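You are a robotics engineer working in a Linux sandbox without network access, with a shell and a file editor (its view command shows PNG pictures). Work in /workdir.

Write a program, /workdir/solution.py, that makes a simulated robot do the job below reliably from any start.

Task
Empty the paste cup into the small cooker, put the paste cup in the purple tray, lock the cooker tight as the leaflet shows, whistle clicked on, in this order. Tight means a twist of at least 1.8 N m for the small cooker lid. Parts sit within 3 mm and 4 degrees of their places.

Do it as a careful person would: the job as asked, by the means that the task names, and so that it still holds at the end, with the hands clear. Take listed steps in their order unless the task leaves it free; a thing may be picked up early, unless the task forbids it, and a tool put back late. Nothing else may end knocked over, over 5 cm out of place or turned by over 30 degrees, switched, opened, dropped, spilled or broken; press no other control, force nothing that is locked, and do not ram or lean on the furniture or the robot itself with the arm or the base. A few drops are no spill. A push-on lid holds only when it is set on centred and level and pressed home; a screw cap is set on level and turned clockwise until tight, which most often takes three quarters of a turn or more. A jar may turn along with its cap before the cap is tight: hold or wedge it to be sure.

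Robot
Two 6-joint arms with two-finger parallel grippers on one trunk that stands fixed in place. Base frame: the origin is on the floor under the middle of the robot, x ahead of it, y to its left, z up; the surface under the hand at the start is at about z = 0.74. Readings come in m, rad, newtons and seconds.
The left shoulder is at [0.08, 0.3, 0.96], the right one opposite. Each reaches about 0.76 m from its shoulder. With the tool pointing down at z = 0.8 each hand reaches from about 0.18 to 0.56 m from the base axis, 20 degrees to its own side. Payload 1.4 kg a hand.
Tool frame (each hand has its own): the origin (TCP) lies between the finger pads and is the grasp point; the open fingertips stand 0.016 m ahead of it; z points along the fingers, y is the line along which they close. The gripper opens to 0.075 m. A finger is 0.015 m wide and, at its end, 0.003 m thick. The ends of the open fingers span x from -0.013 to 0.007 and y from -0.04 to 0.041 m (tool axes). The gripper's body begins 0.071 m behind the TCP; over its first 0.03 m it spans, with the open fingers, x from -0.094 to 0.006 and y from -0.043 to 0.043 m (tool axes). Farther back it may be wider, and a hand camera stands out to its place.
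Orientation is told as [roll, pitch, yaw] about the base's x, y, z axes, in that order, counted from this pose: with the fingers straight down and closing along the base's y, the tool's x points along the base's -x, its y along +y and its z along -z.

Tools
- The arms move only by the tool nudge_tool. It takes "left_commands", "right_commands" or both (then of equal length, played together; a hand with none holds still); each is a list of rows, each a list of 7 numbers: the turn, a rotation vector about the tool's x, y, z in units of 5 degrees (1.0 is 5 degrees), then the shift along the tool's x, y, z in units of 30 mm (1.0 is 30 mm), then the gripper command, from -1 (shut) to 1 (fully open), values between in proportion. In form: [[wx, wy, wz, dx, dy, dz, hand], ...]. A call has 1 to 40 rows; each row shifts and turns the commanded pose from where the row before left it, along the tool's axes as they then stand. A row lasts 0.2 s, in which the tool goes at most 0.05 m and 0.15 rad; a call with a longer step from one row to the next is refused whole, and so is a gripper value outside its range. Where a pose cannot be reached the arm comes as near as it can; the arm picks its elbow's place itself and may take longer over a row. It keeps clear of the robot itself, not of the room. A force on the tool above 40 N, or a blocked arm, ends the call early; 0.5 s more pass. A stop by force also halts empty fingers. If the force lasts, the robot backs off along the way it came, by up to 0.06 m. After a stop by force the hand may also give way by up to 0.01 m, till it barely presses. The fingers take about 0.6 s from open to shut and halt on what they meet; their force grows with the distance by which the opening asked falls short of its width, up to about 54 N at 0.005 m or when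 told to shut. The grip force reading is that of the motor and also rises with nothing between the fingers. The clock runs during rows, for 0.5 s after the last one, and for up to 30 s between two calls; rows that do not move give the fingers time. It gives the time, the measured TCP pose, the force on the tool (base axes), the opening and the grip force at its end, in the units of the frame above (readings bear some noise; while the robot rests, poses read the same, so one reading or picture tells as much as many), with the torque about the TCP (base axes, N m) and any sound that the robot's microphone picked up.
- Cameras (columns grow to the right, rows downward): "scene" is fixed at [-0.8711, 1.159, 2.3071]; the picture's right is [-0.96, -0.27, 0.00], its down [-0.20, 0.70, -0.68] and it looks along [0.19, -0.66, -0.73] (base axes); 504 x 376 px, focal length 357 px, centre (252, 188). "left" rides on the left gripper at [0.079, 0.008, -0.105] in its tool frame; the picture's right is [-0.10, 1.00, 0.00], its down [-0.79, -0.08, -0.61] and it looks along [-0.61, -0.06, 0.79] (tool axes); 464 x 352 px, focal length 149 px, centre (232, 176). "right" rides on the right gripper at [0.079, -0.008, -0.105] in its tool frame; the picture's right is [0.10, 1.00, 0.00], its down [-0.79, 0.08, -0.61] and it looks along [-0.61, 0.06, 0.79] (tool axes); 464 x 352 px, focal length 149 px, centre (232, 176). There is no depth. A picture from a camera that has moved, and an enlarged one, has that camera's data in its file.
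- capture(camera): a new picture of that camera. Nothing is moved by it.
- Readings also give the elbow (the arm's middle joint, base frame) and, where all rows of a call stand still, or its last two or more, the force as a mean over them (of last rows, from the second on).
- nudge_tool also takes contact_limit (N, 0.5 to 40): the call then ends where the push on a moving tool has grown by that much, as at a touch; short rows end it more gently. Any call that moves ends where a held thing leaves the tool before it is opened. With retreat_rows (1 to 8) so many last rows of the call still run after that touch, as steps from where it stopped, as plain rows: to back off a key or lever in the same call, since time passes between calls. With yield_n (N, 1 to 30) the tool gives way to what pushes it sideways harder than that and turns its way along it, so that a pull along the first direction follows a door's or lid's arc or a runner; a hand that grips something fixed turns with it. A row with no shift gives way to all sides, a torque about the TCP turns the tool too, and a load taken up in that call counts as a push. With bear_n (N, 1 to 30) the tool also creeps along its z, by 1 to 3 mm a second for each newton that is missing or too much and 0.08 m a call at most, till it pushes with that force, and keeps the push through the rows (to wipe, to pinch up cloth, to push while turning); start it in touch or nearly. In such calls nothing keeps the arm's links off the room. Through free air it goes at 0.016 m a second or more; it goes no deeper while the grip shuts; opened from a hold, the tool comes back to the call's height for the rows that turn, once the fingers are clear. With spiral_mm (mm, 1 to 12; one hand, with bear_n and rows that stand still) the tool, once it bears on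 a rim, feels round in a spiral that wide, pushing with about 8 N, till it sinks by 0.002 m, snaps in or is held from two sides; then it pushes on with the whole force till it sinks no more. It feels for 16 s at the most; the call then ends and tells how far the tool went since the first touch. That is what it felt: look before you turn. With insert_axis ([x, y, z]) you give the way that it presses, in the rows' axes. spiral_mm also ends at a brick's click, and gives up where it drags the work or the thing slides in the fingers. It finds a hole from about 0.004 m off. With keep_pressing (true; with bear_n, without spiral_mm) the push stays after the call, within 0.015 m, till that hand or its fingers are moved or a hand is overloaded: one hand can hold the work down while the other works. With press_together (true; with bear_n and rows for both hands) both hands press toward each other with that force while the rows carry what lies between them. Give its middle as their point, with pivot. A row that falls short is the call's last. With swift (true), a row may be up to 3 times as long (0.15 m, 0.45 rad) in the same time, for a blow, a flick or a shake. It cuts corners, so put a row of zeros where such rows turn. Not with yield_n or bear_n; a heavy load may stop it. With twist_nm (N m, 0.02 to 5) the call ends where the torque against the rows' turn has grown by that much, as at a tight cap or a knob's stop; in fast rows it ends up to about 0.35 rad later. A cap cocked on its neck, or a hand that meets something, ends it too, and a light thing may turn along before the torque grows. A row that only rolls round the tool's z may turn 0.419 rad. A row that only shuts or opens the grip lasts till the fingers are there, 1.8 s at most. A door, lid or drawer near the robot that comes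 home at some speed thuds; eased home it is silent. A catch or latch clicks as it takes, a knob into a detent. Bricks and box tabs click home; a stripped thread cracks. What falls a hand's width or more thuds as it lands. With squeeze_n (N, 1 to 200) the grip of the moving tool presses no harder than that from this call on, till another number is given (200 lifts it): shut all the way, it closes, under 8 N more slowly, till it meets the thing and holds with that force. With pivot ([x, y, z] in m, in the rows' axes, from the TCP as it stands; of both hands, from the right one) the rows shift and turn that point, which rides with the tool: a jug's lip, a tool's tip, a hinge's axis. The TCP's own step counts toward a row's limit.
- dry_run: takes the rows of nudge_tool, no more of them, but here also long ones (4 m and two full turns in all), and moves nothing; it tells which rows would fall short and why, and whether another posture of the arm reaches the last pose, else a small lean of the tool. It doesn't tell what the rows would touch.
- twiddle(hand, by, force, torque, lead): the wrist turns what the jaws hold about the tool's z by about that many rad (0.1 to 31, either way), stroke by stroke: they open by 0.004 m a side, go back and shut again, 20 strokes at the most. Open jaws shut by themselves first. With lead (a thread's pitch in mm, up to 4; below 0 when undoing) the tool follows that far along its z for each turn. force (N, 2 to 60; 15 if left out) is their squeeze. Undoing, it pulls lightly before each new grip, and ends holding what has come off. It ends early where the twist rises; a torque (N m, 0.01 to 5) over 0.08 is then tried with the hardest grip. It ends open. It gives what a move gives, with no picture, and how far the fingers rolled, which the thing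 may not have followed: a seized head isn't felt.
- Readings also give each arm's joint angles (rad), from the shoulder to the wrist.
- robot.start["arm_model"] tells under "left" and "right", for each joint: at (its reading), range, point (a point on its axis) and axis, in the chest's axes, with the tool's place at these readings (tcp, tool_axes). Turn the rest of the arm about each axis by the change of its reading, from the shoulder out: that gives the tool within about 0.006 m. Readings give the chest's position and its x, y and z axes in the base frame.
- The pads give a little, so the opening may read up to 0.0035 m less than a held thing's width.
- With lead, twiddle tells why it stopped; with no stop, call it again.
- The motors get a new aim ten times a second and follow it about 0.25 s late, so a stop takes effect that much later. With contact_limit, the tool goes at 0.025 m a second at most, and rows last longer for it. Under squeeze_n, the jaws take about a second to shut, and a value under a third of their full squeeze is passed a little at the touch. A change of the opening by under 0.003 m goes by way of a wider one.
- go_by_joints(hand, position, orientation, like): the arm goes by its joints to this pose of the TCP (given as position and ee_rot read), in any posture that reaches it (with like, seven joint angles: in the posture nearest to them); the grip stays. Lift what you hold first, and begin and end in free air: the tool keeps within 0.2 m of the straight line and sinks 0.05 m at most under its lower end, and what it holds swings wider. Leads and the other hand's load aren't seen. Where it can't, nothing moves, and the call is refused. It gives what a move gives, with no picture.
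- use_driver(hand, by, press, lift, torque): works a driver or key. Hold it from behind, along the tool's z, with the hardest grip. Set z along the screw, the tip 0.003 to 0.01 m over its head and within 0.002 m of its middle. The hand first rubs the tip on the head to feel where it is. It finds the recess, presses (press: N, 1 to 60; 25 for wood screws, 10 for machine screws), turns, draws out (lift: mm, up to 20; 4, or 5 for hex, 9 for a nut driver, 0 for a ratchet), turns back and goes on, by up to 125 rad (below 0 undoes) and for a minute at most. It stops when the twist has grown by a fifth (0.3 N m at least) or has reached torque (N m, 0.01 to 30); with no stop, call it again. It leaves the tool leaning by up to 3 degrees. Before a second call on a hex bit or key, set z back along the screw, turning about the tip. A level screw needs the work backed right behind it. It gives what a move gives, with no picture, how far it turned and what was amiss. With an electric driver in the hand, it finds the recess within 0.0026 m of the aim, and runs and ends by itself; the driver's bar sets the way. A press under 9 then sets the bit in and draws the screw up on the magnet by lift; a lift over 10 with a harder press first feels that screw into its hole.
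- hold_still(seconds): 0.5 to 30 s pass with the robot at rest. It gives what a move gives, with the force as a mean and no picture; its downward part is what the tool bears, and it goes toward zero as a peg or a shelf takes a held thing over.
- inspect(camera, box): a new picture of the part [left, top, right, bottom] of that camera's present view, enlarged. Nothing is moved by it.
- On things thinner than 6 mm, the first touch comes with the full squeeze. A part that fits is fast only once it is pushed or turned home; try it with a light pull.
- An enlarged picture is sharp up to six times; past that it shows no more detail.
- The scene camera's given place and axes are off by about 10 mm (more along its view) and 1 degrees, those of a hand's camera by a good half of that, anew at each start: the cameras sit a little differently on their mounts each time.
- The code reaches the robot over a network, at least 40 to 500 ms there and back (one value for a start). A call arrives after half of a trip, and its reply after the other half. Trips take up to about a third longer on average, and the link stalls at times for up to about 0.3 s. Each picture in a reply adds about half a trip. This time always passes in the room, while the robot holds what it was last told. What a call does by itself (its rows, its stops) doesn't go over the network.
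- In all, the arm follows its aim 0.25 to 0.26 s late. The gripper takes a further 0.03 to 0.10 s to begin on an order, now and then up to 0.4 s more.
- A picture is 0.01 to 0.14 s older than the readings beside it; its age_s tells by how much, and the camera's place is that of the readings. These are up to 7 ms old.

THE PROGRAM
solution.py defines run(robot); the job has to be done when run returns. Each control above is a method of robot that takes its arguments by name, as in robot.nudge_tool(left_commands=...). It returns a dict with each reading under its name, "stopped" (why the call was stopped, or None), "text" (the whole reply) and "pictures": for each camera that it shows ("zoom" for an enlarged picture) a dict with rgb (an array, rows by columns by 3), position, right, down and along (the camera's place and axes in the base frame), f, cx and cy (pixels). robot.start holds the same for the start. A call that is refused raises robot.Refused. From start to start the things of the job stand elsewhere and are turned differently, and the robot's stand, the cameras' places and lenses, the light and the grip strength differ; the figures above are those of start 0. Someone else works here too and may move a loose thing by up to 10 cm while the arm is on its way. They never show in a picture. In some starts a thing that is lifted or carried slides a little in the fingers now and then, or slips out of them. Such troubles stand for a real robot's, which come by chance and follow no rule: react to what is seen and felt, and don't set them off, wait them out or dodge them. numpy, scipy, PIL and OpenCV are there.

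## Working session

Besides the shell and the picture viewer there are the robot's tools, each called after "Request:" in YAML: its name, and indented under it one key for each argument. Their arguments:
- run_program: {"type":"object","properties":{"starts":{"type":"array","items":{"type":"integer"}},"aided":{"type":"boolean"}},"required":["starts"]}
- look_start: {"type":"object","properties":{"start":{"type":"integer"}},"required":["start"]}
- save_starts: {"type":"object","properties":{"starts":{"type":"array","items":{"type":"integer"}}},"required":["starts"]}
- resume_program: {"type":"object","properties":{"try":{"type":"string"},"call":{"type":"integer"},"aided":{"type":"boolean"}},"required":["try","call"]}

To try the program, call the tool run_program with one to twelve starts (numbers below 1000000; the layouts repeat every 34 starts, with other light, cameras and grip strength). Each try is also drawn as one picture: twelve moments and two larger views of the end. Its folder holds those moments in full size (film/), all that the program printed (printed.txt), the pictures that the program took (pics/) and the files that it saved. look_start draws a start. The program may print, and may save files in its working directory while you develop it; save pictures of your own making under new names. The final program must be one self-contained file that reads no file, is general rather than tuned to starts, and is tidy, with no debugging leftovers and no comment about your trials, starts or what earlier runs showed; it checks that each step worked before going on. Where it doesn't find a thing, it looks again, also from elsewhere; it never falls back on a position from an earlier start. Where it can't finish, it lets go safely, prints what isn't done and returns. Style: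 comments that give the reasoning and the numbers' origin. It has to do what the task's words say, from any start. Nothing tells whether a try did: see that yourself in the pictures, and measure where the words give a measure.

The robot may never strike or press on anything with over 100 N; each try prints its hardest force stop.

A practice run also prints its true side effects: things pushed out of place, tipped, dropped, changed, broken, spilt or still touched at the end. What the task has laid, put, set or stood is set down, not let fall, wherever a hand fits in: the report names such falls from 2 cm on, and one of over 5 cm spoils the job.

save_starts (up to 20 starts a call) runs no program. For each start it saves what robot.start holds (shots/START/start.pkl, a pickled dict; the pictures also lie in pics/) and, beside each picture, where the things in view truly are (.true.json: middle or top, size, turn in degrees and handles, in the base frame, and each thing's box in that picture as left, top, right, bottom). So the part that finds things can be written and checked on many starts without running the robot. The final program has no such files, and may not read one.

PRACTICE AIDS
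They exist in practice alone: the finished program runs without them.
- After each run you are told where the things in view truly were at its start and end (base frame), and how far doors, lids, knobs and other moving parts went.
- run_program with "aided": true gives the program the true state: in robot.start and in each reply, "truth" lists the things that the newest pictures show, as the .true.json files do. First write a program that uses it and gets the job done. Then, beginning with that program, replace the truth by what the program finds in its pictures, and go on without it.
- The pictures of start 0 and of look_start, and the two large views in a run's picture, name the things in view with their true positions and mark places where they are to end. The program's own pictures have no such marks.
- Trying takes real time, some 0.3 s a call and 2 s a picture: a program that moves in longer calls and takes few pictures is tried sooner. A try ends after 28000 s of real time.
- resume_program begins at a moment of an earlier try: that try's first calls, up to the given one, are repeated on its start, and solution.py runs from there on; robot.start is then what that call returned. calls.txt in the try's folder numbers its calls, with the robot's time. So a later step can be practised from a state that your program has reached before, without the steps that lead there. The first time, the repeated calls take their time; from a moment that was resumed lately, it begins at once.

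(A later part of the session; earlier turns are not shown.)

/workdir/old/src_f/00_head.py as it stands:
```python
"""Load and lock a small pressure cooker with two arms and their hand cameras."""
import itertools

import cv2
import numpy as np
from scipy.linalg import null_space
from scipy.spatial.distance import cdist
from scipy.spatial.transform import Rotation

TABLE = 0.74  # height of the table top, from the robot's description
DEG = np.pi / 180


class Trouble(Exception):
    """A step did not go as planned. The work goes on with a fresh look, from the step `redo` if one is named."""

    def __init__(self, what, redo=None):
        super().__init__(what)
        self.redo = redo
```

```bash
cd /workdir && ls && wc -l src/*.py && cat tools/build.sh && cat tools/mock.sh
```

```text
dev
old
pics
runs
shots
solution.py
src
start0
tmp
tools
    24 src/00_head.py
    89 src/10_geometry.py
   250 src/20_arm.py
   317 src/30_things.py
   435 src/40_vision.py
   354 src/50_plan.py
   335 src/60_hands.py
   259 src/70_job.py
  2063 total
#!/bin/bash
# build.sh [harness]: joins src/ into lib.py; solution.py is that, plus a dev harness if one is named
cd /workdir; python3 - "$@" <<'P'
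import glob,sys
t="\n\n\n".join(open(f).read().strip("\n") for f in sorted(glob.glob("src/*.py")))+"\n"
open("dev/lib.py","w").write(t)
if sys.argv[1:]==["final"]: t="".join(l for l in t.splitlines(True) if "#DEV" not in l)
if len(sys.argv)>1:
    open("solution.py","w").write(t+("" if sys.argv[1]=="final" else "".join("\n\n"+open(f).read() for f in sys.argv[1:])))
P
#!/bin/bash
# mock.sh [-d]: all layouts on two cores
cd /workdir; export OMP_NUM_THREADS=1 OPENBLAS_NUM_THREADS=1
python3 dev/mock.py $1 $(seq ${2:-0} 2 $((${2:-0}+33))) > tmp/mockA.txt 2>&1 & python3 dev/mock.py $1 $(seq $((${2:-0}+1)) 2 $((${2:-0}+33))) > tmp/mockB.txt 2>&1; wait; sort -n tmp/mockA.txt tmp/mockB.txt > tmp/mock.txt
```

```bash
cd /workdir && cat src/00_head.py src/10_geometry.py src/20_arm.py
```

```text
"""Load and lock a small pressure cooker with two arms and their hand cameras."""
import contextlib
import itertools

import cv2
import numpy as np
from scipy.linalg import null_space
from scipy.spatial.distance import cdist
from scipy.spatial.transform import Rotation

TABLE = 0.74  # height of the table top, from the robot's description
DEG = np.pi / 180


class Trouble(Exception):
    """A step did not go as planned. The work goes on with a fresh look, from the step `redo` if one is named."""

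    def __init__(self, what, redo=None):
        super().__init__(what)
        self.redo = redo


class NoWay(Trouble):
    """An arm has not moved, since it found no free way."""
# ------------------------------------------------------------------ geometry
# Poses are 4 x 4 matrices; all helpers also take stacks of them.

def turn(axis, angle):
    """A rotation about the x (0), y (1) or z (2) axis."""
    angle = np.asarray(angle, float)
    pose = np.tile(np.eye(4), angle.shape + (1, 1))
    i, j = (axis + 1) % 3, (axis + 2) % 3
    pose[..., i, i] = pose[..., j, j] = np.cos(angle)
    pose[..., j, i] = np.sin(angle)
    pose[..., i, j] = -np.sin(angle)
    return pose


def vectors(*parts):
    return np.stack(np.broadcast_arrays(*parts), -1).astype(float)


def shift(x=0.0, y=0.0, z=0.0):
    offset = vectors(x, y, z)
    pose = np.tile(np.eye(4), offset.shape[:-1] + (1, 1))
    pose[..., :3, 3] = offset
    return pose


def upright(x, y, z, yaw=0.0):
    return shift(x, y, z) @ turn(2, yaw)


def small_move(step):
    """The pose for a rotation vector and a shift, given as six numbers."""
    step = np.asarray(step, float)
    pose = shift(*np.moveaxis(step[..., 3:], -1, 0))
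    pose[..., :3, :3] = Rotation.from_rotvec(step[..., :3]).as_matrix()
    return pose


def invert(pose):
    return np.linalg.inv(pose)


def difference(a, b):
    """Rotation vector and shift that lead from a to b, in a's axes."""
    step = invert(a) @ b
    return np.concatenate([Rotation.from_matrix(step[..., :3, :3]).as_rotvec(), step[..., :3, 3]], -1)


def place(pose, points):
    """Points given in the pose's frame, in its parent's frame."""
    return points @ np.swapaxes(pose[..., :3, :3], -1, -2) + pose[..., None, :3, 3]


def origin(pose):
    return pose[..., :3, 3]


def heading(pose):
    return np.arctan2(pose[..., 1, 0], pose[..., 0, 0])


def attitude(pose):
    """A pose without its shift."""
    return shift(*-origin(pose)) @ pose


def lean(pose):
    return np.arccos(np.clip(pose[..., 2, 2], -1, 1))


def length(vector):
    return np.linalg.norm(vector, axis=-1)


def unit(vector):
    return vector / (length(vector)[..., None] + 1e-12)


def screws(axes, points):
    """Columns (spin, velocity at the base origin) for unit turns about lines."""
    return np.hstack([axes, np.cross(points, axes)]).T


UP = np.array([0.0, 0.0, 1.0])
DOWN = turn(1, np.pi)  # the tool's axes with the fingers straight down


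def hand(x, y, z, yaw, tilt):
    """A tool pose whose fingers point `tilt` off straight down, toward `yaw`."""
    return upright(x, y, z, yaw) @ turn(1, -np.asarray(tilt)) @ DOWN
# ---------------------------------------------------------------------- arms

JOINTS = [0, 1, 3, 4, 5, 6]  # of the seven reported joints, the third is fixed
OPEN = 0.075
# How far a joint rests behind its command after a move (friction over stiffness, and play), and its stiffness
# in N m per rad. Both come from the joints' step responses; the lag is refined while the arm works.
LAG = np.array([0.6, 1.15, 0.9, 0.9, 0.75, 0.6]) * DEG
STIFFNESS = np.array([80.0, 80.0, 80.0, 10.0, 10.0, 10.0])
PLAY = np.array([0.19, 0.07, 0.04, 0.04, 0.15, 0.0]) * DEG  # by this a link trails its motor, as the cameras measure
SCATTER = 0.7 * DEG  # sticking and slipping never changes the lag by more than this
SHOULDER = np.eye(6)[1]  # a positive turn of it lowers the hand


class Arm:
    """Kinematics and command state of one arm.

    Joint angles are base, shoulder, elbow, wrist pitch, wrist yaw and roll. They are always the true
    ones: the motors' readings less their play, plus `offset`. The cameras calibrate that offset, the pose
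    of the arm's `foot`, and the `mount` of its camera.
    """

    def __init__(self, start, name):
        self.name = name
        self.side = 1 if name == "left" else -1
        model, chest = start["arm_model"][name], np.array(start["chest position"])
        point, axis = np.array(model["point"])[JOINTS] + chest, np.array(model["axis"])[JOINTS]
        tool = shift(*(chest + model["tcp"]))
        tool[:3, :3] = Rotation.from_matrix(np.transpose(model["tool_axes"])).as_matrix()
        wrist = point[5] + axis[5] * ((point[4] - point[5]) @ axis[5])  # where the last two axes cross
        self.base = np.r_[point[0, :2], point[1, 2]]
        self.foot = shift(*self.base)
        self.links = length(np.diff([self.base, *point[1:4], wrist], axis=0))
        self.wrist_to_tool = (origin(tool) - wrist) @ tool[:3, :3]
        self.offset, self.play = np.zeros(6), np.zeros(6)
        # The model's readings and ranges, carried over to the angles used here.
        self.q = self.solve(tool)
        self.sign = np.sign((self.screws()[:3].T * axis).sum(1))
        self.zero = self.q - self.sign * np.array(model["at"])[JOINTS]
        self.limits = np.sort(self.zero + self.sign * np.array(model["range"])[JOINTS].T, axis=0)
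        self.limits[0, 2] = 15 * DEG  # a straighter elbow has no reach left to correct with
        self.reading = self.sensed(start)
        self.read(start)
        self.command = self.q.copy()
        self.opening = OPEN
        self.lag, self.bias = LAG.copy(), np.zeros(6)  # the bias is the lead that the arm's own weight takes
        self.force, self.point = np.zeros(3), np.zeros(3)  # what the tool is to exert, and where on it (tool axes)
        self.travel = np.zeros(6)  # of each joint, since the last picture
        # The camera's nominal mount, from the robot's description.
        along = np.array([-0.610, -0.060 * self.side, 0.790])
        right = np.array([-0.060 * self.side, 0.610, 0.0])
        self.mount = shift(0.0792, 0.0079 * self.side, -0.1048)
        self.mount[:3, :3] = np.transpose([v / length(v) for v in (right, np.cross(along, right), along)])

    def sensed(self, reply):
        """The motors' angles, from the reported tool pose, which has finer digits than the joint readings."""
        pose = shift(*reply[self.name + "_position"] - self.base)
        pose[:3, :3] = Rotation.from_euler("xyz", reply[self.name + "_ee_rot"]).as_matrix()
        return self.solve(self.foot @ pose @ DOWN)

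    def read(self, reply):
        before, self.reading = self.reading, self.sensed(reply)
        self.play = np.clip(self.play + self.reading - before, -PLAY, PLAY)
        self.q = self.reading - self.play + self.offset
        self.width = reply[self.name + "_width"]
        self.wrench = np.r_[reply[self.name + "_wrist_torque"],
                            reply.get(self.name + "_mean force", reply[self.name + "_contact_force"])]

    def chain(self, q):
        """The tool pose, and the places of base, shoulder, elbow, wrist pitch joint and wrist centre."""
        base, shoulder, elbow, pitch, yaw, roll = np.moveaxis(q, -1, 0)
        slope = vectors(0, shoulder, shoulder + elbow, shoulder + elbow + pitch + np.pi / 2)
        out, drop = (np.cumsum(np.insert(self.links * f(slope), 0, 0, axis=-1), -1) for f in (np.cos, np.sin))
        points = vectors(out * np.cos(base)[..., None], out * np.sin(base)[..., None], -drop)
        tool = turn(2, base) @ turn(1, shoulder + elbow + pitch) @ turn(0, yaw) @ DOWN @ turn(2, roll)
        tool[..., :3, 3] = points[..., 4, :] + tool[..., :3, :3] @ self.wrist_to_tool
        return self.foot @ tool, place(self.foot, points)

    def tool(self, q=None):
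        return self.chain(self.q if q is None else q)[0]

    def camera(self):
        return self.tool() @ self.mount

    def solve(self, tool):
        """Joint angles for tool poses, elbow up. A pose out of reach gives a straight elbow."""
        tool = invert(self.foot) @ tool
        x, y, z = np.moveaxis(origin(tool) - tool[..., :3, :3] @ self.wrist_to_tool, -1, 0)
        base = np.arctan2(y, x)
        seen = turn(2, -base) @ tool
        slope, yaw = np.arctan2(-seen[..., 0, 2], -seen[..., 2, 2]), np.arcsin(np.clip(seen[..., 1, 2], -1, 1))
        roll = heading(DOWN @ turn(0, -yaw) @ turn(1, -slope) @ seen)
        first, upper, fore, last = self.links
        out, drop = np.hypot(x, y) - first + last * np.sin(slope), -z - last * np.cos(slope)
        elbow = np.arccos(np.clip((out**2 + drop**2 - upper**2 - fore**2) / (2 * upper * fore), -1, 1))
        shoulder = np.arctan2(drop, out) - np.arctan2(fore * np.sin(elbow), upper + fore * np.cos(elbow))
        return vectors(base, shoulder, elbow, slope - shoulder - elbow, yaw, roll)

    def slack(self, q):
        """The angle by which a posture stays inside the joint ranges; negative if it does not."""
        q = q - self.offset
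        return np.minimum(q - self.limits[0], self.limits[1] - q).min(-1)

    def screws(self, q=None):
        q = self.q if q is None else q
        tool, points = self.chain(q)
        link = self.foot @ turn(2, q[0]) @ turn(1, q[1:4].sum())
        axes = np.array([self.foot[:3, 2], link[:3, 1], link[:3, 1], link[:3, 1], link[:3, 0], tool[:3, 2]])
        return screws(axes, points[[0, 1, 2, 3, 4, 4]])

    def jacobian(self, q, point):
        """The velocity of a point on the tool (tool axes) for each joint."""
        twist, at = self.screws(q), place(self.tool(q), np.array([point]))[0]
        return twist[3:] + np.cross(twist[:3].T, at).T

    def deflection(self, q, force, point):
        """How far the command must lead the joints for a point on the tool to exert a force."""
        return force @ self.jacobian(q, point) / STIFFNESS

    def sag(self, q):
        return self.deflection(q, self.force, self.point)

    def lead(self):
        """How far the command leads each joint, beyond what its weight and the tool's force take."""
        return self.command - (self.q - self.offset) - self.sag(self.q) - self.bias

    def aim(self, q, lead=0.0):
        """The command for a posture. With no lead, friction holds the joints equally well both ways."""
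        return np.clip(q - self.offset + self.sag(q) + self.bias + lead, *self.limits)

    def commands(self, path):
        """Commands that make the soft, sticky joints follow a path, and how each joint is driven at its end.

        A joint only moves once its command leads it by the friction lag, so the lead swings over to that
        lag as soon as the path asks for about 0.15 degrees in a new direction.
        """
        last, lead, commands, driven = self.q, self.lead(), [], np.zeros(6)
        for q in path:
            change, last = q - last, q
            lead = lead + 14 * change
            driven = np.where(abs(change) < 1e-9, driven, np.sign(lead) * (abs(lead) >= self.lag))
            lead = np.clip(lead, -self.lag, self.lag)
            commands.append(self.aim(q, lead))
        return np.array(commands), driven

    def learn(self, driven):
        """After a move through free air, each driven joint shows its lag. What is no mere scatter counts in full."""
        surprise = (self.lead() - driven * self.lag) * abs(driven)
        scatter = np.clip(surprise, -SCATTER, SCATTER)
        self.bias = self.bias + surprise - 0.7 * scatter
        self.lag = np.clip(self.lag + 0.1 * scatter * driven, 0.6 * LAG, 1.6 * LAG)


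def paced(arm, path, pace):
    """Resample a joint path into rows that start and end gently; pace 1 is about 0.2 m a second."""
    tools = arm.tool(path)
    steps = difference(tools[:-1], tools[1:])
    cost = np.max([length(steps[:, :3]) / 0.13, length(steps[:, 3:]) / 0.04,
                   abs(np.diff(path, axis=0)).max(1) / 0.16], axis=0) + 1e-9
    way = np.r_[0, np.cumsum(cost)]
    count = int(way[-1] / pace) + 3
    speed = np.minimum(np.minimum(np.arange(count) + 1, count - np.arange(count)), 3)
    marks = np.cumsum(speed) / speed.sum() * way[-1]
    return np.transpose([np.interp(marks, way, joint) for joint in path.T])


class Motors:
    """Sends joint commands to the robot as rows and keeps the arms' readings up to date."""

    def __init__(self, robot):
        self.robot = robot
        self.arms = [Arm(robot.start, name) for name in ("left", "right")]
        self.heard = ""

    def take(self, reply):
        for arm in self.arms:
            before = arm.q
            arm.read(reply)
            arm.travel += abs(arm.q - before)
        self.heard += " ".join(line for line in reply["text"].splitlines() if "heard" in line)

    def send(self, commands, rest=1):
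        """Play {arm: joint commands} together, then rest for some rows."""
        count = max(map(len, commands.values())) + rest
        poses = {}
        for arm, goals in commands.items():
            goals = np.vstack([arm.command, *goals])
            poses[arm] = arm.tool(goals[np.minimum(np.arange(count + 1), len(goals) - 1)])
            arm.command = goals[-1]
        steps = {arm: difference(pose[:-1], pose[1:]) for arm, pose in poses.items()}
        # A row may turn 0.15 rad and go 0.05 m; longer ones are cut into equal parts.
        parts = np.max([np.maximum(length(s[:, :3]) / 0.145, length(s[:, 3:]) / 0.048) for s in steps.values()], 0)
        rows = {arm: [] for arm in steps}
        for arm, (index, n) in itertools.product(steps, enumerate(parts.astype(int) + 1)):
            spin, way = steps[arm][index, :3] / n, steps[arm][index, 3:] / n
            for part in range(n):
                along = Rotation.from_rotvec(-spin * part).apply(way)
                rows[arm].append(np.r_[spin / (5 * DEG), along / 0.03, 2 * arm.opening / OPEN - 1].tolist())
        for first in range(0, len(rows[arm]), 40):
            reply = self.robot.nudge_tool(**{a.name + "_commands": r[first:first + 40] for a, r in rows.items()})
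            self.take(reply)
            if reply["stopped"]:
                self.give_up(commands, "the arm was stopped: " + reply["stopped"])
        # An arm that keeps clear of the robot falls short without a stop.
        if any(abs(arm.lead()).max() > 12 * DEG for arm in commands):
            self.give_up(commands, "the arm fell short")

    def give_up(self, arms, why):
        """After a stop the robot takes its command back to where the arm stands."""
        for arm in arms:
            arm.command = arm.reading.copy()
        raise Trouble(why)

    def follow(self, paths, pace=1.0, touch=False):
        """Move along {arm: joint path}. With `touch` the arm may end in contact, which teaches nothing."""
        plans = {arm: arm.commands(paced(arm, np.vstack([arm.q, path]), pace)) for arm, path in paths.items()}
        self.send({arm: plan[0] for arm, plan in plans.items()})
        if not touch:
            for arm, (_, driven) in plans.items():
                arm.learn(driven)

    def adjust(self, arm, change):
        """Move joints by tiny angles: each must first take up its friction lag in that direction."""
        way, lead = np.sign(change), arm.lead()
        lead = np.where(way == 0, lead, way * np.maximum(0.9 * arm.lag, way * lead))
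        self.send({arm: [arm.aim(arm.q + change, lead)]})
        arm.learn(way)

    def sink(self, arm, point, depth):
        """Lower a point of the tool at 2 cm a second with the shoulder alone.

        Whatever friction does, the point then stays on one known arc. Each millimetre that it is
        stopped short presses with about 0.4 N.
        """
        angles = np.linspace(0, -depth / arm.jacobian(arm.q, point)[2, 1], int(abs(depth) / 0.004) + 2)
        self.send({arm: [arm.aim(arm.q + angle * SHOULDER, arm.lag * SHOULDER) for angle in angles]})

    def exert(self, arm, force, point):
        """Change the force that a point of the tool exerts, in a few even steps."""
        before = arm.sag(arm.q)
        arm.force, arm.point = force, point
        goal = np.clip(arm.command + arm.sag(arm.q) - before, *arm.limits)
        self.send({arm: np.linspace(arm.command, goal, 5)[1:]})

    def jaws(self, arm, opening):
        """Set the opening while the arm rests without pushing."""
        arm.opening = opening
        try:
            self.send({arm: [arm.aim(arm.q)]}, rest=3)
        except Trouble:  # the jolt of letting go of something fixed can halt the fingers
            self.send({arm: [arm.aim(arm.q)]}, rest=3)
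```

```bash
cd /workdir && cat src/30_things.py
```

```text
# -------------------------------------------------------------------- things
# Each thing has its frame at the middle of its foot, with x along its handle. Sizes are the parts' own,
# measured on them.

GREY, PURPLE, YELLOW, STEEL, RED, DARK, WHITE, GLOSS, ANY = range(9)  # colour features; ANY expects nothing


def ring(radius, z, count):
    angle = (np.arange(count) + 0.5) * 2 * np.pi / count
    return vectors(radius * np.cos(angle), radius * np.sin(angle), z)


class Drum:
    """An upright cylinder, or a ring if it has a hole."""

    def __init__(self, radius, low, high, hole=-1.0):
        self.radius, self.low, self.high, self.hole = radius, low, high, hole

    def sideways(self, x, y):
        out = np.hypot(x, y)
        return np.maximum(out - self.radius, self.hole - out)

    def distance(self, points):
        side = self.sideways(points[..., 0], points[..., 1])
        level = np.maximum(points[..., 2] - self.high, self.low - points[..., 2])
        return np.hypot(np.maximum(side, 0), np.maximum(level, 0)) + np.minimum(np.maximum(side, level), 0)

    def skin(self):
        count = int(self.radius / 0.003) + 6
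        return np.vstack([ring(self.radius, z, count) for z in (self.low, self.high)])


class Block(Drum):
    """A box, given by its spans along x and y."""

    def __init__(self, xs, ys, low, high):
        self.xs, self.ys, self.low, self.high = xs, ys, low, high

    def sideways(self, x, y):
        x, y = np.maximum(self.xs[0] - x, x - self.xs[1]), np.maximum(self.ys[0] - y, y - self.ys[1])
        return np.hypot(np.maximum(x, 0), np.maximum(y, 0)) + np.minimum(np.maximum(x, y), 0)

    def skin(self):
        return np.array(list(itertools.product(np.linspace(*self.xs, 6), self.ys, (self.low, self.high))))


# An outline is a function of the eye's place in the thing's frame. It gives one row for each edge point:
# the point, the outward normal, the tangent, the feature found inside, and how far inside to test it.

def edge_rows(points, normals, tangents, feature, inset):
    points, normals, tangents = np.broadcast_arrays(points, normals, tangents)
    return np.hstack([points, normals, tangents, np.tile([feature, inset], (len(points), 1))])


def wall(points, normals, high, feature, inset):
    """An upright wall's outline is its foot where it faces the eye, and its top where it faces away."""
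    def outline(eye):
        facing = ((eye - points) * normals).sum(1) > 0
        seen = np.c_[points[:, :2], np.where(facing == (eye[2] > points[:, 2]), points[:, 2], high)]
        return edge_rows(seen, normals, np.cross([0, 0, 1], normals), feature, inset)
    return outline


def arc(radius, z, feature, inset, count=40):
    """The foot of a round wall, on the side that faces the eye."""
    def outline(eye):
        angle = np.arctan2(eye[1], eye[0]) + np.linspace(-0.9, 0.9, count) * np.arccos(min(radius / length(eye[:2]), 1))
        normals = vectors(np.cos(angle), np.sin(angle), 0)
        rows = edge_rows(radius * normals + [0, 0, z], normals, np.cross([0, 0, 1], normals), feature, inset)
        return rows if length(eye[:2]) > 0.4 * abs(eye[2] - z) + radius else rows[:0]  # hidden from above
    return outline


def circle(radius, low, high, feature, inset, count=60, hole=False):
    return wall(ring(radius, low, count), ring(-1.0 if hole else 1.0, 0, count), high, feature, inset)


def border(corners, feature, inset, spacing=0.008):
    """A wall through corners (x, y, low, high) that run anticlockwise, and its mirror image about x."""
    corners, points, normals = np.array(corners), [], []
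    for a, b in zip(corners, corners[1:]):
        count = int(length((b - a)[:2]) / spacing) + 1
        points += [a + (b - a) * (i + 0.5) / count for i in range(count)]
        normals += [np.array([b[1] - a[1], a[0] - b[0], 0]) / length((b - a)[:2])] * count
    points, normals = np.vstack([points, np.multiply(points, [1, -1, 1, 1])]), np.array(normals)
    return wall(points[:, :3], np.vstack([normals, normals * [1, -1, 1]]), points[:, 3], feature, inset)


def flanks(xs, ys, low, high, feature=ANY):
    """The two upright lines at which a wall through some points turns away from the eye."""
    corners = vectors(xs, ys, 0)
    middle = corners.mean(0)

    def outline(eye):
        rays, sight = (corners - eye)[:, :2], (middle - eye)[:2]
        angle = np.arctan2(rays @ [-sight[1], sight[0]], rays @ sight)
        points = corners[np.repeat([angle.argmin(), angle.argmax()], 5)]
        rows = edge_rows(points + vectors(0, 0, np.tile(np.linspace(low, high, 5), 2)), points - middle, [0, 0, 1], feature, 0.004)
        return rows if length(rays).min() > 0.6 * abs(eye[2] - high) else rows[:0]  # too short from above
    return outline


def silhouette(profile, feature, inset, count):
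    """The outline of a convex turned shape from any side; its profile is given as corners (radius, z)."""
    corners = np.vstack([ring(radius, z, 48) for radius, z in profile])

    def outline(eye):
        rays, sight = corners - eye, corners.mean(0) - eye
        flat = rays @ null_space(sight[None]) / (rays @ sight)[:, None]
        hull = cv2.convexHull(flat.astype(np.float32), returnPoints=False)[:, 0]
        hull = np.r_[hull, hull[0]]
        way = np.r_[0, np.cumsum(length(np.diff(flat[hull], axis=0)))]
        at = np.interp((np.arange(count) + 0.5) / count * way[-1], way, np.arange(len(hull)))
        first, second = corners[hull[at.astype(int)]], corners[hull[at.astype(int) + 1]]
        points = first + (at % 1)[:, None] * (second - first)
        return edge_rows(points, points - corners.mean(0), unit(second - first), feature, inset)
    return outline


class Thing:
    """A part with its shape for planning (`solids`), for finding (`spots`) and for measuring (`edges`).

    `spots` are (feature, points, weight) that do not depend on how it is turned. `pose` is relative to
    `parent`: an arm's tool, another thing, or None for the base frame. Once it has been `handled`, it may
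    have fallen into one of its odd `stances` on the floor; a tall thing then shows its `side` spots.
    """

    def __init__(self, name, solids, spots, edges, turns=False, weight=0.0, centre=(0, 0, 0), stances=None, side=None):
        self.name, self.solids, self.spots, self.edges, self.turns = name, solids, spots, edges, turns
        self.weight, self.centre, self.stances, self.side = weight, np.array([centre], float), stances, side
        self.pose = self.parent = None
        self.hidden = self.handled = self.fallen = self.full = False
        self.skin = np.vstack([solid.skin() for solid in solids]) if solids else None
        self.size = length(self.skin).max() if solids else 0.0

    def world(self):
        if self.parent is None:
            return self.pose
        return (self.parent.tool() if isinstance(self.parent, Arm) else self.parent.world()) @ self.pose

    def holder(self):
        return self.parent if isinstance(self.parent, Arm) else None

    def outline(self, eye):
        """All edge rows, with their normals turned square to the line of sight."""
        rows = np.vstack([edge(eye) for edge in self.edges])
        square = unit(np.cross(rows[:, 6:9], rows[:, :3] - eye))
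        rows[:, 3:6] = square * np.sign((square * rows[:, 3:6]).sum(1))[:, None]
        return rows

    def distance(self, points):
        return np.min([solid.distance(points) for solid in self.solids], axis=0)


TRAY_FLOOR = 0.004
TRAY_HALF = np.array([0.11, 0.155])
GASKET_REST = 0.014  # the gasket waits on four posts, which stand crosswise in the tray
GASKET_RADIUS = 0.0765  # of the middle of its section
POT_TOP = 0.108
GASKET_SEAT = 0.105  # the ledge inside the pot's rim
LID_SEAT = 0.098  # the skirt of a seated lid reaches 10 mm below the pot's rim
PIN_TOP, WHISTLE_SEAT = 0.0485, 0.0355  # above the lid's foot
HANDLE_END = 0.2138


def handle(low, high):
    """Solids and outlines of the long handle, which the pot and the lid have alike."""
    corners = np.array([(HANDLE_END, 0), (HANDLE_END, 0.0085), (0.2072, 0.0139), (0.14, 0.0124), (0.115, 0.0177), (0.09, 0.0184)])
    ends = flanks(*np.vstack([corners, corners * [1, -1]]).T, low + 0.003, high - 0.003, GLOSS)

    def tip(eye):
        rows = ends(eye)
        return rows[rows[:, 0] > 0.2]
    return ([Block((0.071, 0.125), (-0.0185, 0.0185), low, high), Block((0.12, HANDLE_END), (-0.014, 0.014), low, high)],
            [border([(x, y, low, high) for x, y in corners], GLOSS, 0.005), tip])


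def lying(radius, pivot, tilt):
    """A round thing on its side, at all headings about a point of its axis."""
    return turn(2, np.arange(0, 360, 20) * DEG) @ shift(-pivot, 0, radius) @ turn(1, tilt * DEG)


def back(radius, heights):
    """Points along the upper side of a thing that is `lying`."""
    across = np.array([-0.55, 0, 0.55])[:, None]
    return vectors(-radius * np.cos(across), radius * np.sin(across), heights).reshape(-1, 3)


def halo(radius, z):
    """A level ring about a point on the axis of a thing that is `lying`."""
    return ring(radius, 0, 12)[:, ::-1] + [0, 0, z]


def leaning(radius):
    """A flat round thing with one edge on the floor and the other up on something, at all headings."""
    way, tilt = np.arange(0, 360, 30)[:, None] * DEG, np.array([7, 14, 22, 31, 41]) * DEG
    return (turn(2, way) @ shift(z=radius * np.sin(tilt)) @ turn(1, tilt) @ turn(2, -way)).reshape(-1, 4, 4)


def make_things():
    # Upright steel walls mirror the table, so only their upper faces look grey.
    blocks, edges = handle(0.0737, 0.0888)
    pot = Thing(
        "pot",
        [Drum(0.076, 0, 0.1), Drum(0.0845, 0.101, 0.108), Block((-0.104, -0.075), (-0.023, 0.023), 0.077, 0.086), *blocks],
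        [(GREY, ring(0.079, 0.107, 24), 1), (GREY, ring(0.06, 0.107, 12), -0.4), (GREY, ring(0.098, 0.107, 16), -0.6)],
        [circle(0.0842, 0.1075, 0.108, GREY, 0.004), circle(0.0738, 0.1028, 0.1056, GREY, 0.004, 48, hole=True), *edges,
         flanks(*ring(0.0759, 0, 120).T[:2], 0.015, 0.07), arc(0.0752, 0.0078, ANY, 0.004, 12),
         border([(-0.088, 0.023, 0.0783, 0.085), (-0.104, 0.023, 0.0783, 0.085), (-0.104, 0, 0.0783, 0.085)], GREY, 0.005)],
        turns=True)
    blocks, edges = handle(0.017, 0.0316)
    lid = Thing(
        "lid",
        [Drum(0.089, 0, 0.016), Drum(0.05, 0.01, 0.025), Drum(0.004, 0.02, 0.05),
         Block((0.1, 0.195), (-0.0107, 0.0107), 0, 0.017), *blocks],
        [(GREY, ring(0.035, 0.025, 8), 0.5), (GREY, ring(0.064, 0.02, 20), 0.5), (GREY, ring(0.105, 0.006, 24), -1)],
        [circle(0.0866, 0.0131, 0.0167, GREY, 0.005, 72), arc(0.0882, 0, ANY, 0.004, 24), *edges,
         border([(0.19, 0.0107, 0.001, 0.017), (0.11, 0.0107, 0.001, 0.017)], GLOSS, 0.005)],
        turns=True, weight=3.2, centre=(0.03, 0, 0.02), stances=leaning(0.089))
    gasket = Thing(
        "gasket", [Drum(0.0805, 0, 0.006, hole=0.0725)],
        [(DARK, ring(GASKET_RADIUS, 0.003, 24), 1), (DARK, ring(0.063, 0.003, 12), -0.5),
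         (DARK, ring(0.09, 0.003, 12), -0.5)],
        [circle(0.0805, 0.0005, 0.0041, DARK, 0.004), circle(0.0721, 0.0005, 0.0041, DARK, 0.004, hole=True)],
        weight=0.2, stances=leaning(0.0805))
    cup = Thing(
        "cup", [Drum(0.028, 0, 0.072)],
        [(YELLOW, ring(0.018, 0.072, 12), 1), (YELLOW, ring(0.038, 0.072, 12), -1)],
        [circle(0.0274, 0.0715, 0.0715, STEEL, 0.004, 36),
         silhouette([(0.0232, 0), (0.0247, 0.002), (0.0276, 0.0715)], STEEL, 0.004, 28)],
        weight=1.0, centre=(0, 0, 0.03), stances=lying(0.0247, 0.036, 87.6),
        side=[(STEEL, back(0.026, [0.006, 0.026, 0.046, 0.066]), 1), (STEEL, halo(0.05, 0.036) * [1, 0.8, 1], -1)])
    whistle = Thing(
        "whistle", [Drum(0.014, 0, 0.018), Drum(0.011, 0.018, 0.031)],
        [(RED, ring(0.006, 0.029, 6), 1), (RED, ring(0.024, 0.025, 10), -1)],
        [silhouette([(0.0111, 0.0192), (0.0111, 0.029), (0.0092, 0.0306), (0.003, 0.031)], RED, 0.004, 36),
         silhouette([(0.012, 0), (0.014, 0.003), (0.014, 0.015), (0.0111, 0.0192)], ANY, 0.004, 24)],
        weight=0.6, centre=(0, 0, 0.012), stances=lying(0.015, 0.025, 93),
        side=[(RED, back(0.011, [0.024, 0.028]), 1), (RED, halo(0.022, 0.025), -1),
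              (GREY, back(0.014, [0.005, 0.012]), 0.4), (GREY, halo(0.03, 0.015), -0.4)])
    cup.full = True
    sides = [[(0.1092, 0), (0.1092, 0.14)], [(0.095, 0.1542), (-0.095, 0.1542)], [(-0.1092, 0.14), (-0.1092, 0)]]
    tray = Thing(
        "tray",
        [Block((x - 0.004, x + 0.004), (-0.155, 0.155), 0, 0.014) for x in (-0.106, 0.106)]
        + [Block((-0.11, 0.11), (y - 0.004, y + 0.004), 0, 0.014) for y in (-0.151, 0.151)],
        [(PURPLE, ring(r, 0, int(110 * r) + 3), 2.5 * r * (1 - (r / 0.18)**2)) for r in np.arange(0.015, 0.21, 0.02)],
        [border([(x, y, 0.009, 0.009) for x, y in side], PURPLE, 0.006, 0.012) for side in sides], turns=True)
    # The gasket's posts and the leaflet are only ever obstacles. The leaflet faces the robot and leans back.
    spans = [((middle - 0.01, middle + 0.01), (-0.003, 0.003)) for middle in (-GASKET_RADIUS, GASKET_RADIUS)]
    posts = Thing("posts", [Block(*span[::way], 0, GASKET_REST) for span in spans for way in (1, -1)], [], [])
    across = np.linspace(-0.2, 0.2, 15)
    leaflet = Thing(
        "leaflet", [Block((x, 0.2), (-0.26, 0.26), 0, top) for x, top in ((0, 0.09), (0.03, 0.18), (0.06, 0.27))],
        [(WHITE, vectors(0.42 * z, across, z), 0.3) for z in (0.01, 0.05, 0.09, 0.13)]
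        + [(WHITE, vectors(-0.012, across, 0), -0.8), (WHITE, vectors(0.004, [-0.23, 0.23], 0.008), -0.3)], [])
    return tray, pot, lid, cup, gasket, whistle, posts, leaflet


# A finger's section at some heights along the tool's z: its thickness at the camera's side (x = 5.6 mm)
# and the x of its far edge, in mm.
FINGER_Z = np.array([-62, -41, -33, -25, -17, -9, -1, 7, 13.4, 15.5])
FINGER_THICKNESS = np.array([22, 20.3, 17, 13.6, 10.1, 7.1, 5.8, 4.3, 3.1, 1.5])
FINGER_FAR = np.array([-85, -55, -47.3, -40.8, -34.3, -28.1, -21.5, -13.4, -6.9, -4.4])


def finger_edges(width, side, z):
    """Points on a finger's outer near edge, inner near edge and far edge."""
    inner = width * 500 - 0.12
    return [vectors(x, side * y, z) / 1000 for x, y in (
        (5.6, inner + np.interp(z, FINGER_Z, FINGER_THICKNESS)), (5.6, inner),
        (np.interp(z, FINGER_Z, FINGER_FAR), inner + 0.041 * (15 - z)))]


def make_fingers(arm):
    """The fingers as a thing of known place, by which the camera's mount is calibrated."""
    def outline(_):
        rows = []
        for side in (-1, 1):
            near = finger_edges(arm.width, side, np.linspace(-38, 12.5, 30))[0]
            far = finger_edges(arm.width, side, np.linspace(-23, 12, 22))[2]
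            tip = vectors(0.0051, side * (arm.width / 2 + np.array([0.0006, 0.0009, 0.0012])), 0.016)
            for points, normal in ((near, [0, side, 0]), (far, [0, -side, 0]), (tip, [0, 0, 1])):
                rows.append(edge_rows(points, normal, np.gradient(points, axis=0) * 1000, DARK, 0.0015))
        return np.vstack(rows)
    fingers = Thing("fingers", [], [], [outline])
    fingers.pose, fingers.parent = np.eye(4), arm
    return fingers


def balls(points, radius):
    return np.concatenate([points, np.broadcast_to(radius, points.shape[:-1])[..., None]], -1)


def hand_parts(width):
    """The hand as convex groups of balls (x, y, z, radius) in tool axes; the fingers come first."""
    parts = []
    for side in (-1, 1):
        outer, inner, far = finger_edges(width, side, FINGER_Z)
        parts.append(balls(np.vstack([outer, inner, far, (outer + far)[:5] / 2]), 0.0005))
    body = itertools.product(np.linspace(-0.08, -0.008, 4), np.linspace(-0.04, 0.04, 4), [-0.085])
    return parts + [balls(np.array(list(body)), 0.017), balls(vectors(-0.044, 0, [-0.115, -0.14, -0.166]), 0.034),
                    np.array([[0.086, 0, -0.113, 0.02], [0.055, 0, -0.125, 0.01], [0.025, 0, -0.125, 0.01]])]


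def link_parts(joints):
    """Upper arm, forearm and wrist link as rows of balls in the base frame."""
    parts = []
    for first, count, radius in ((1, 5, 0.04), (2, 7, 0.035), (3, 2, 0.038)):
        a, b = joints[..., first:first + 1, :], joints[..., first + 1:first + 2, :]
        parts.append(balls(a + (b - a) * np.linspace(0, 1, count)[:, None], radius))
    return parts


def arm_parts(arm, q, width):
    tool, joints = arm.chain(q)
    return [balls(place(tool, part[:, :3]), part[:, 3]) for part in hand_parts(width)] + link_parts(joints)
```

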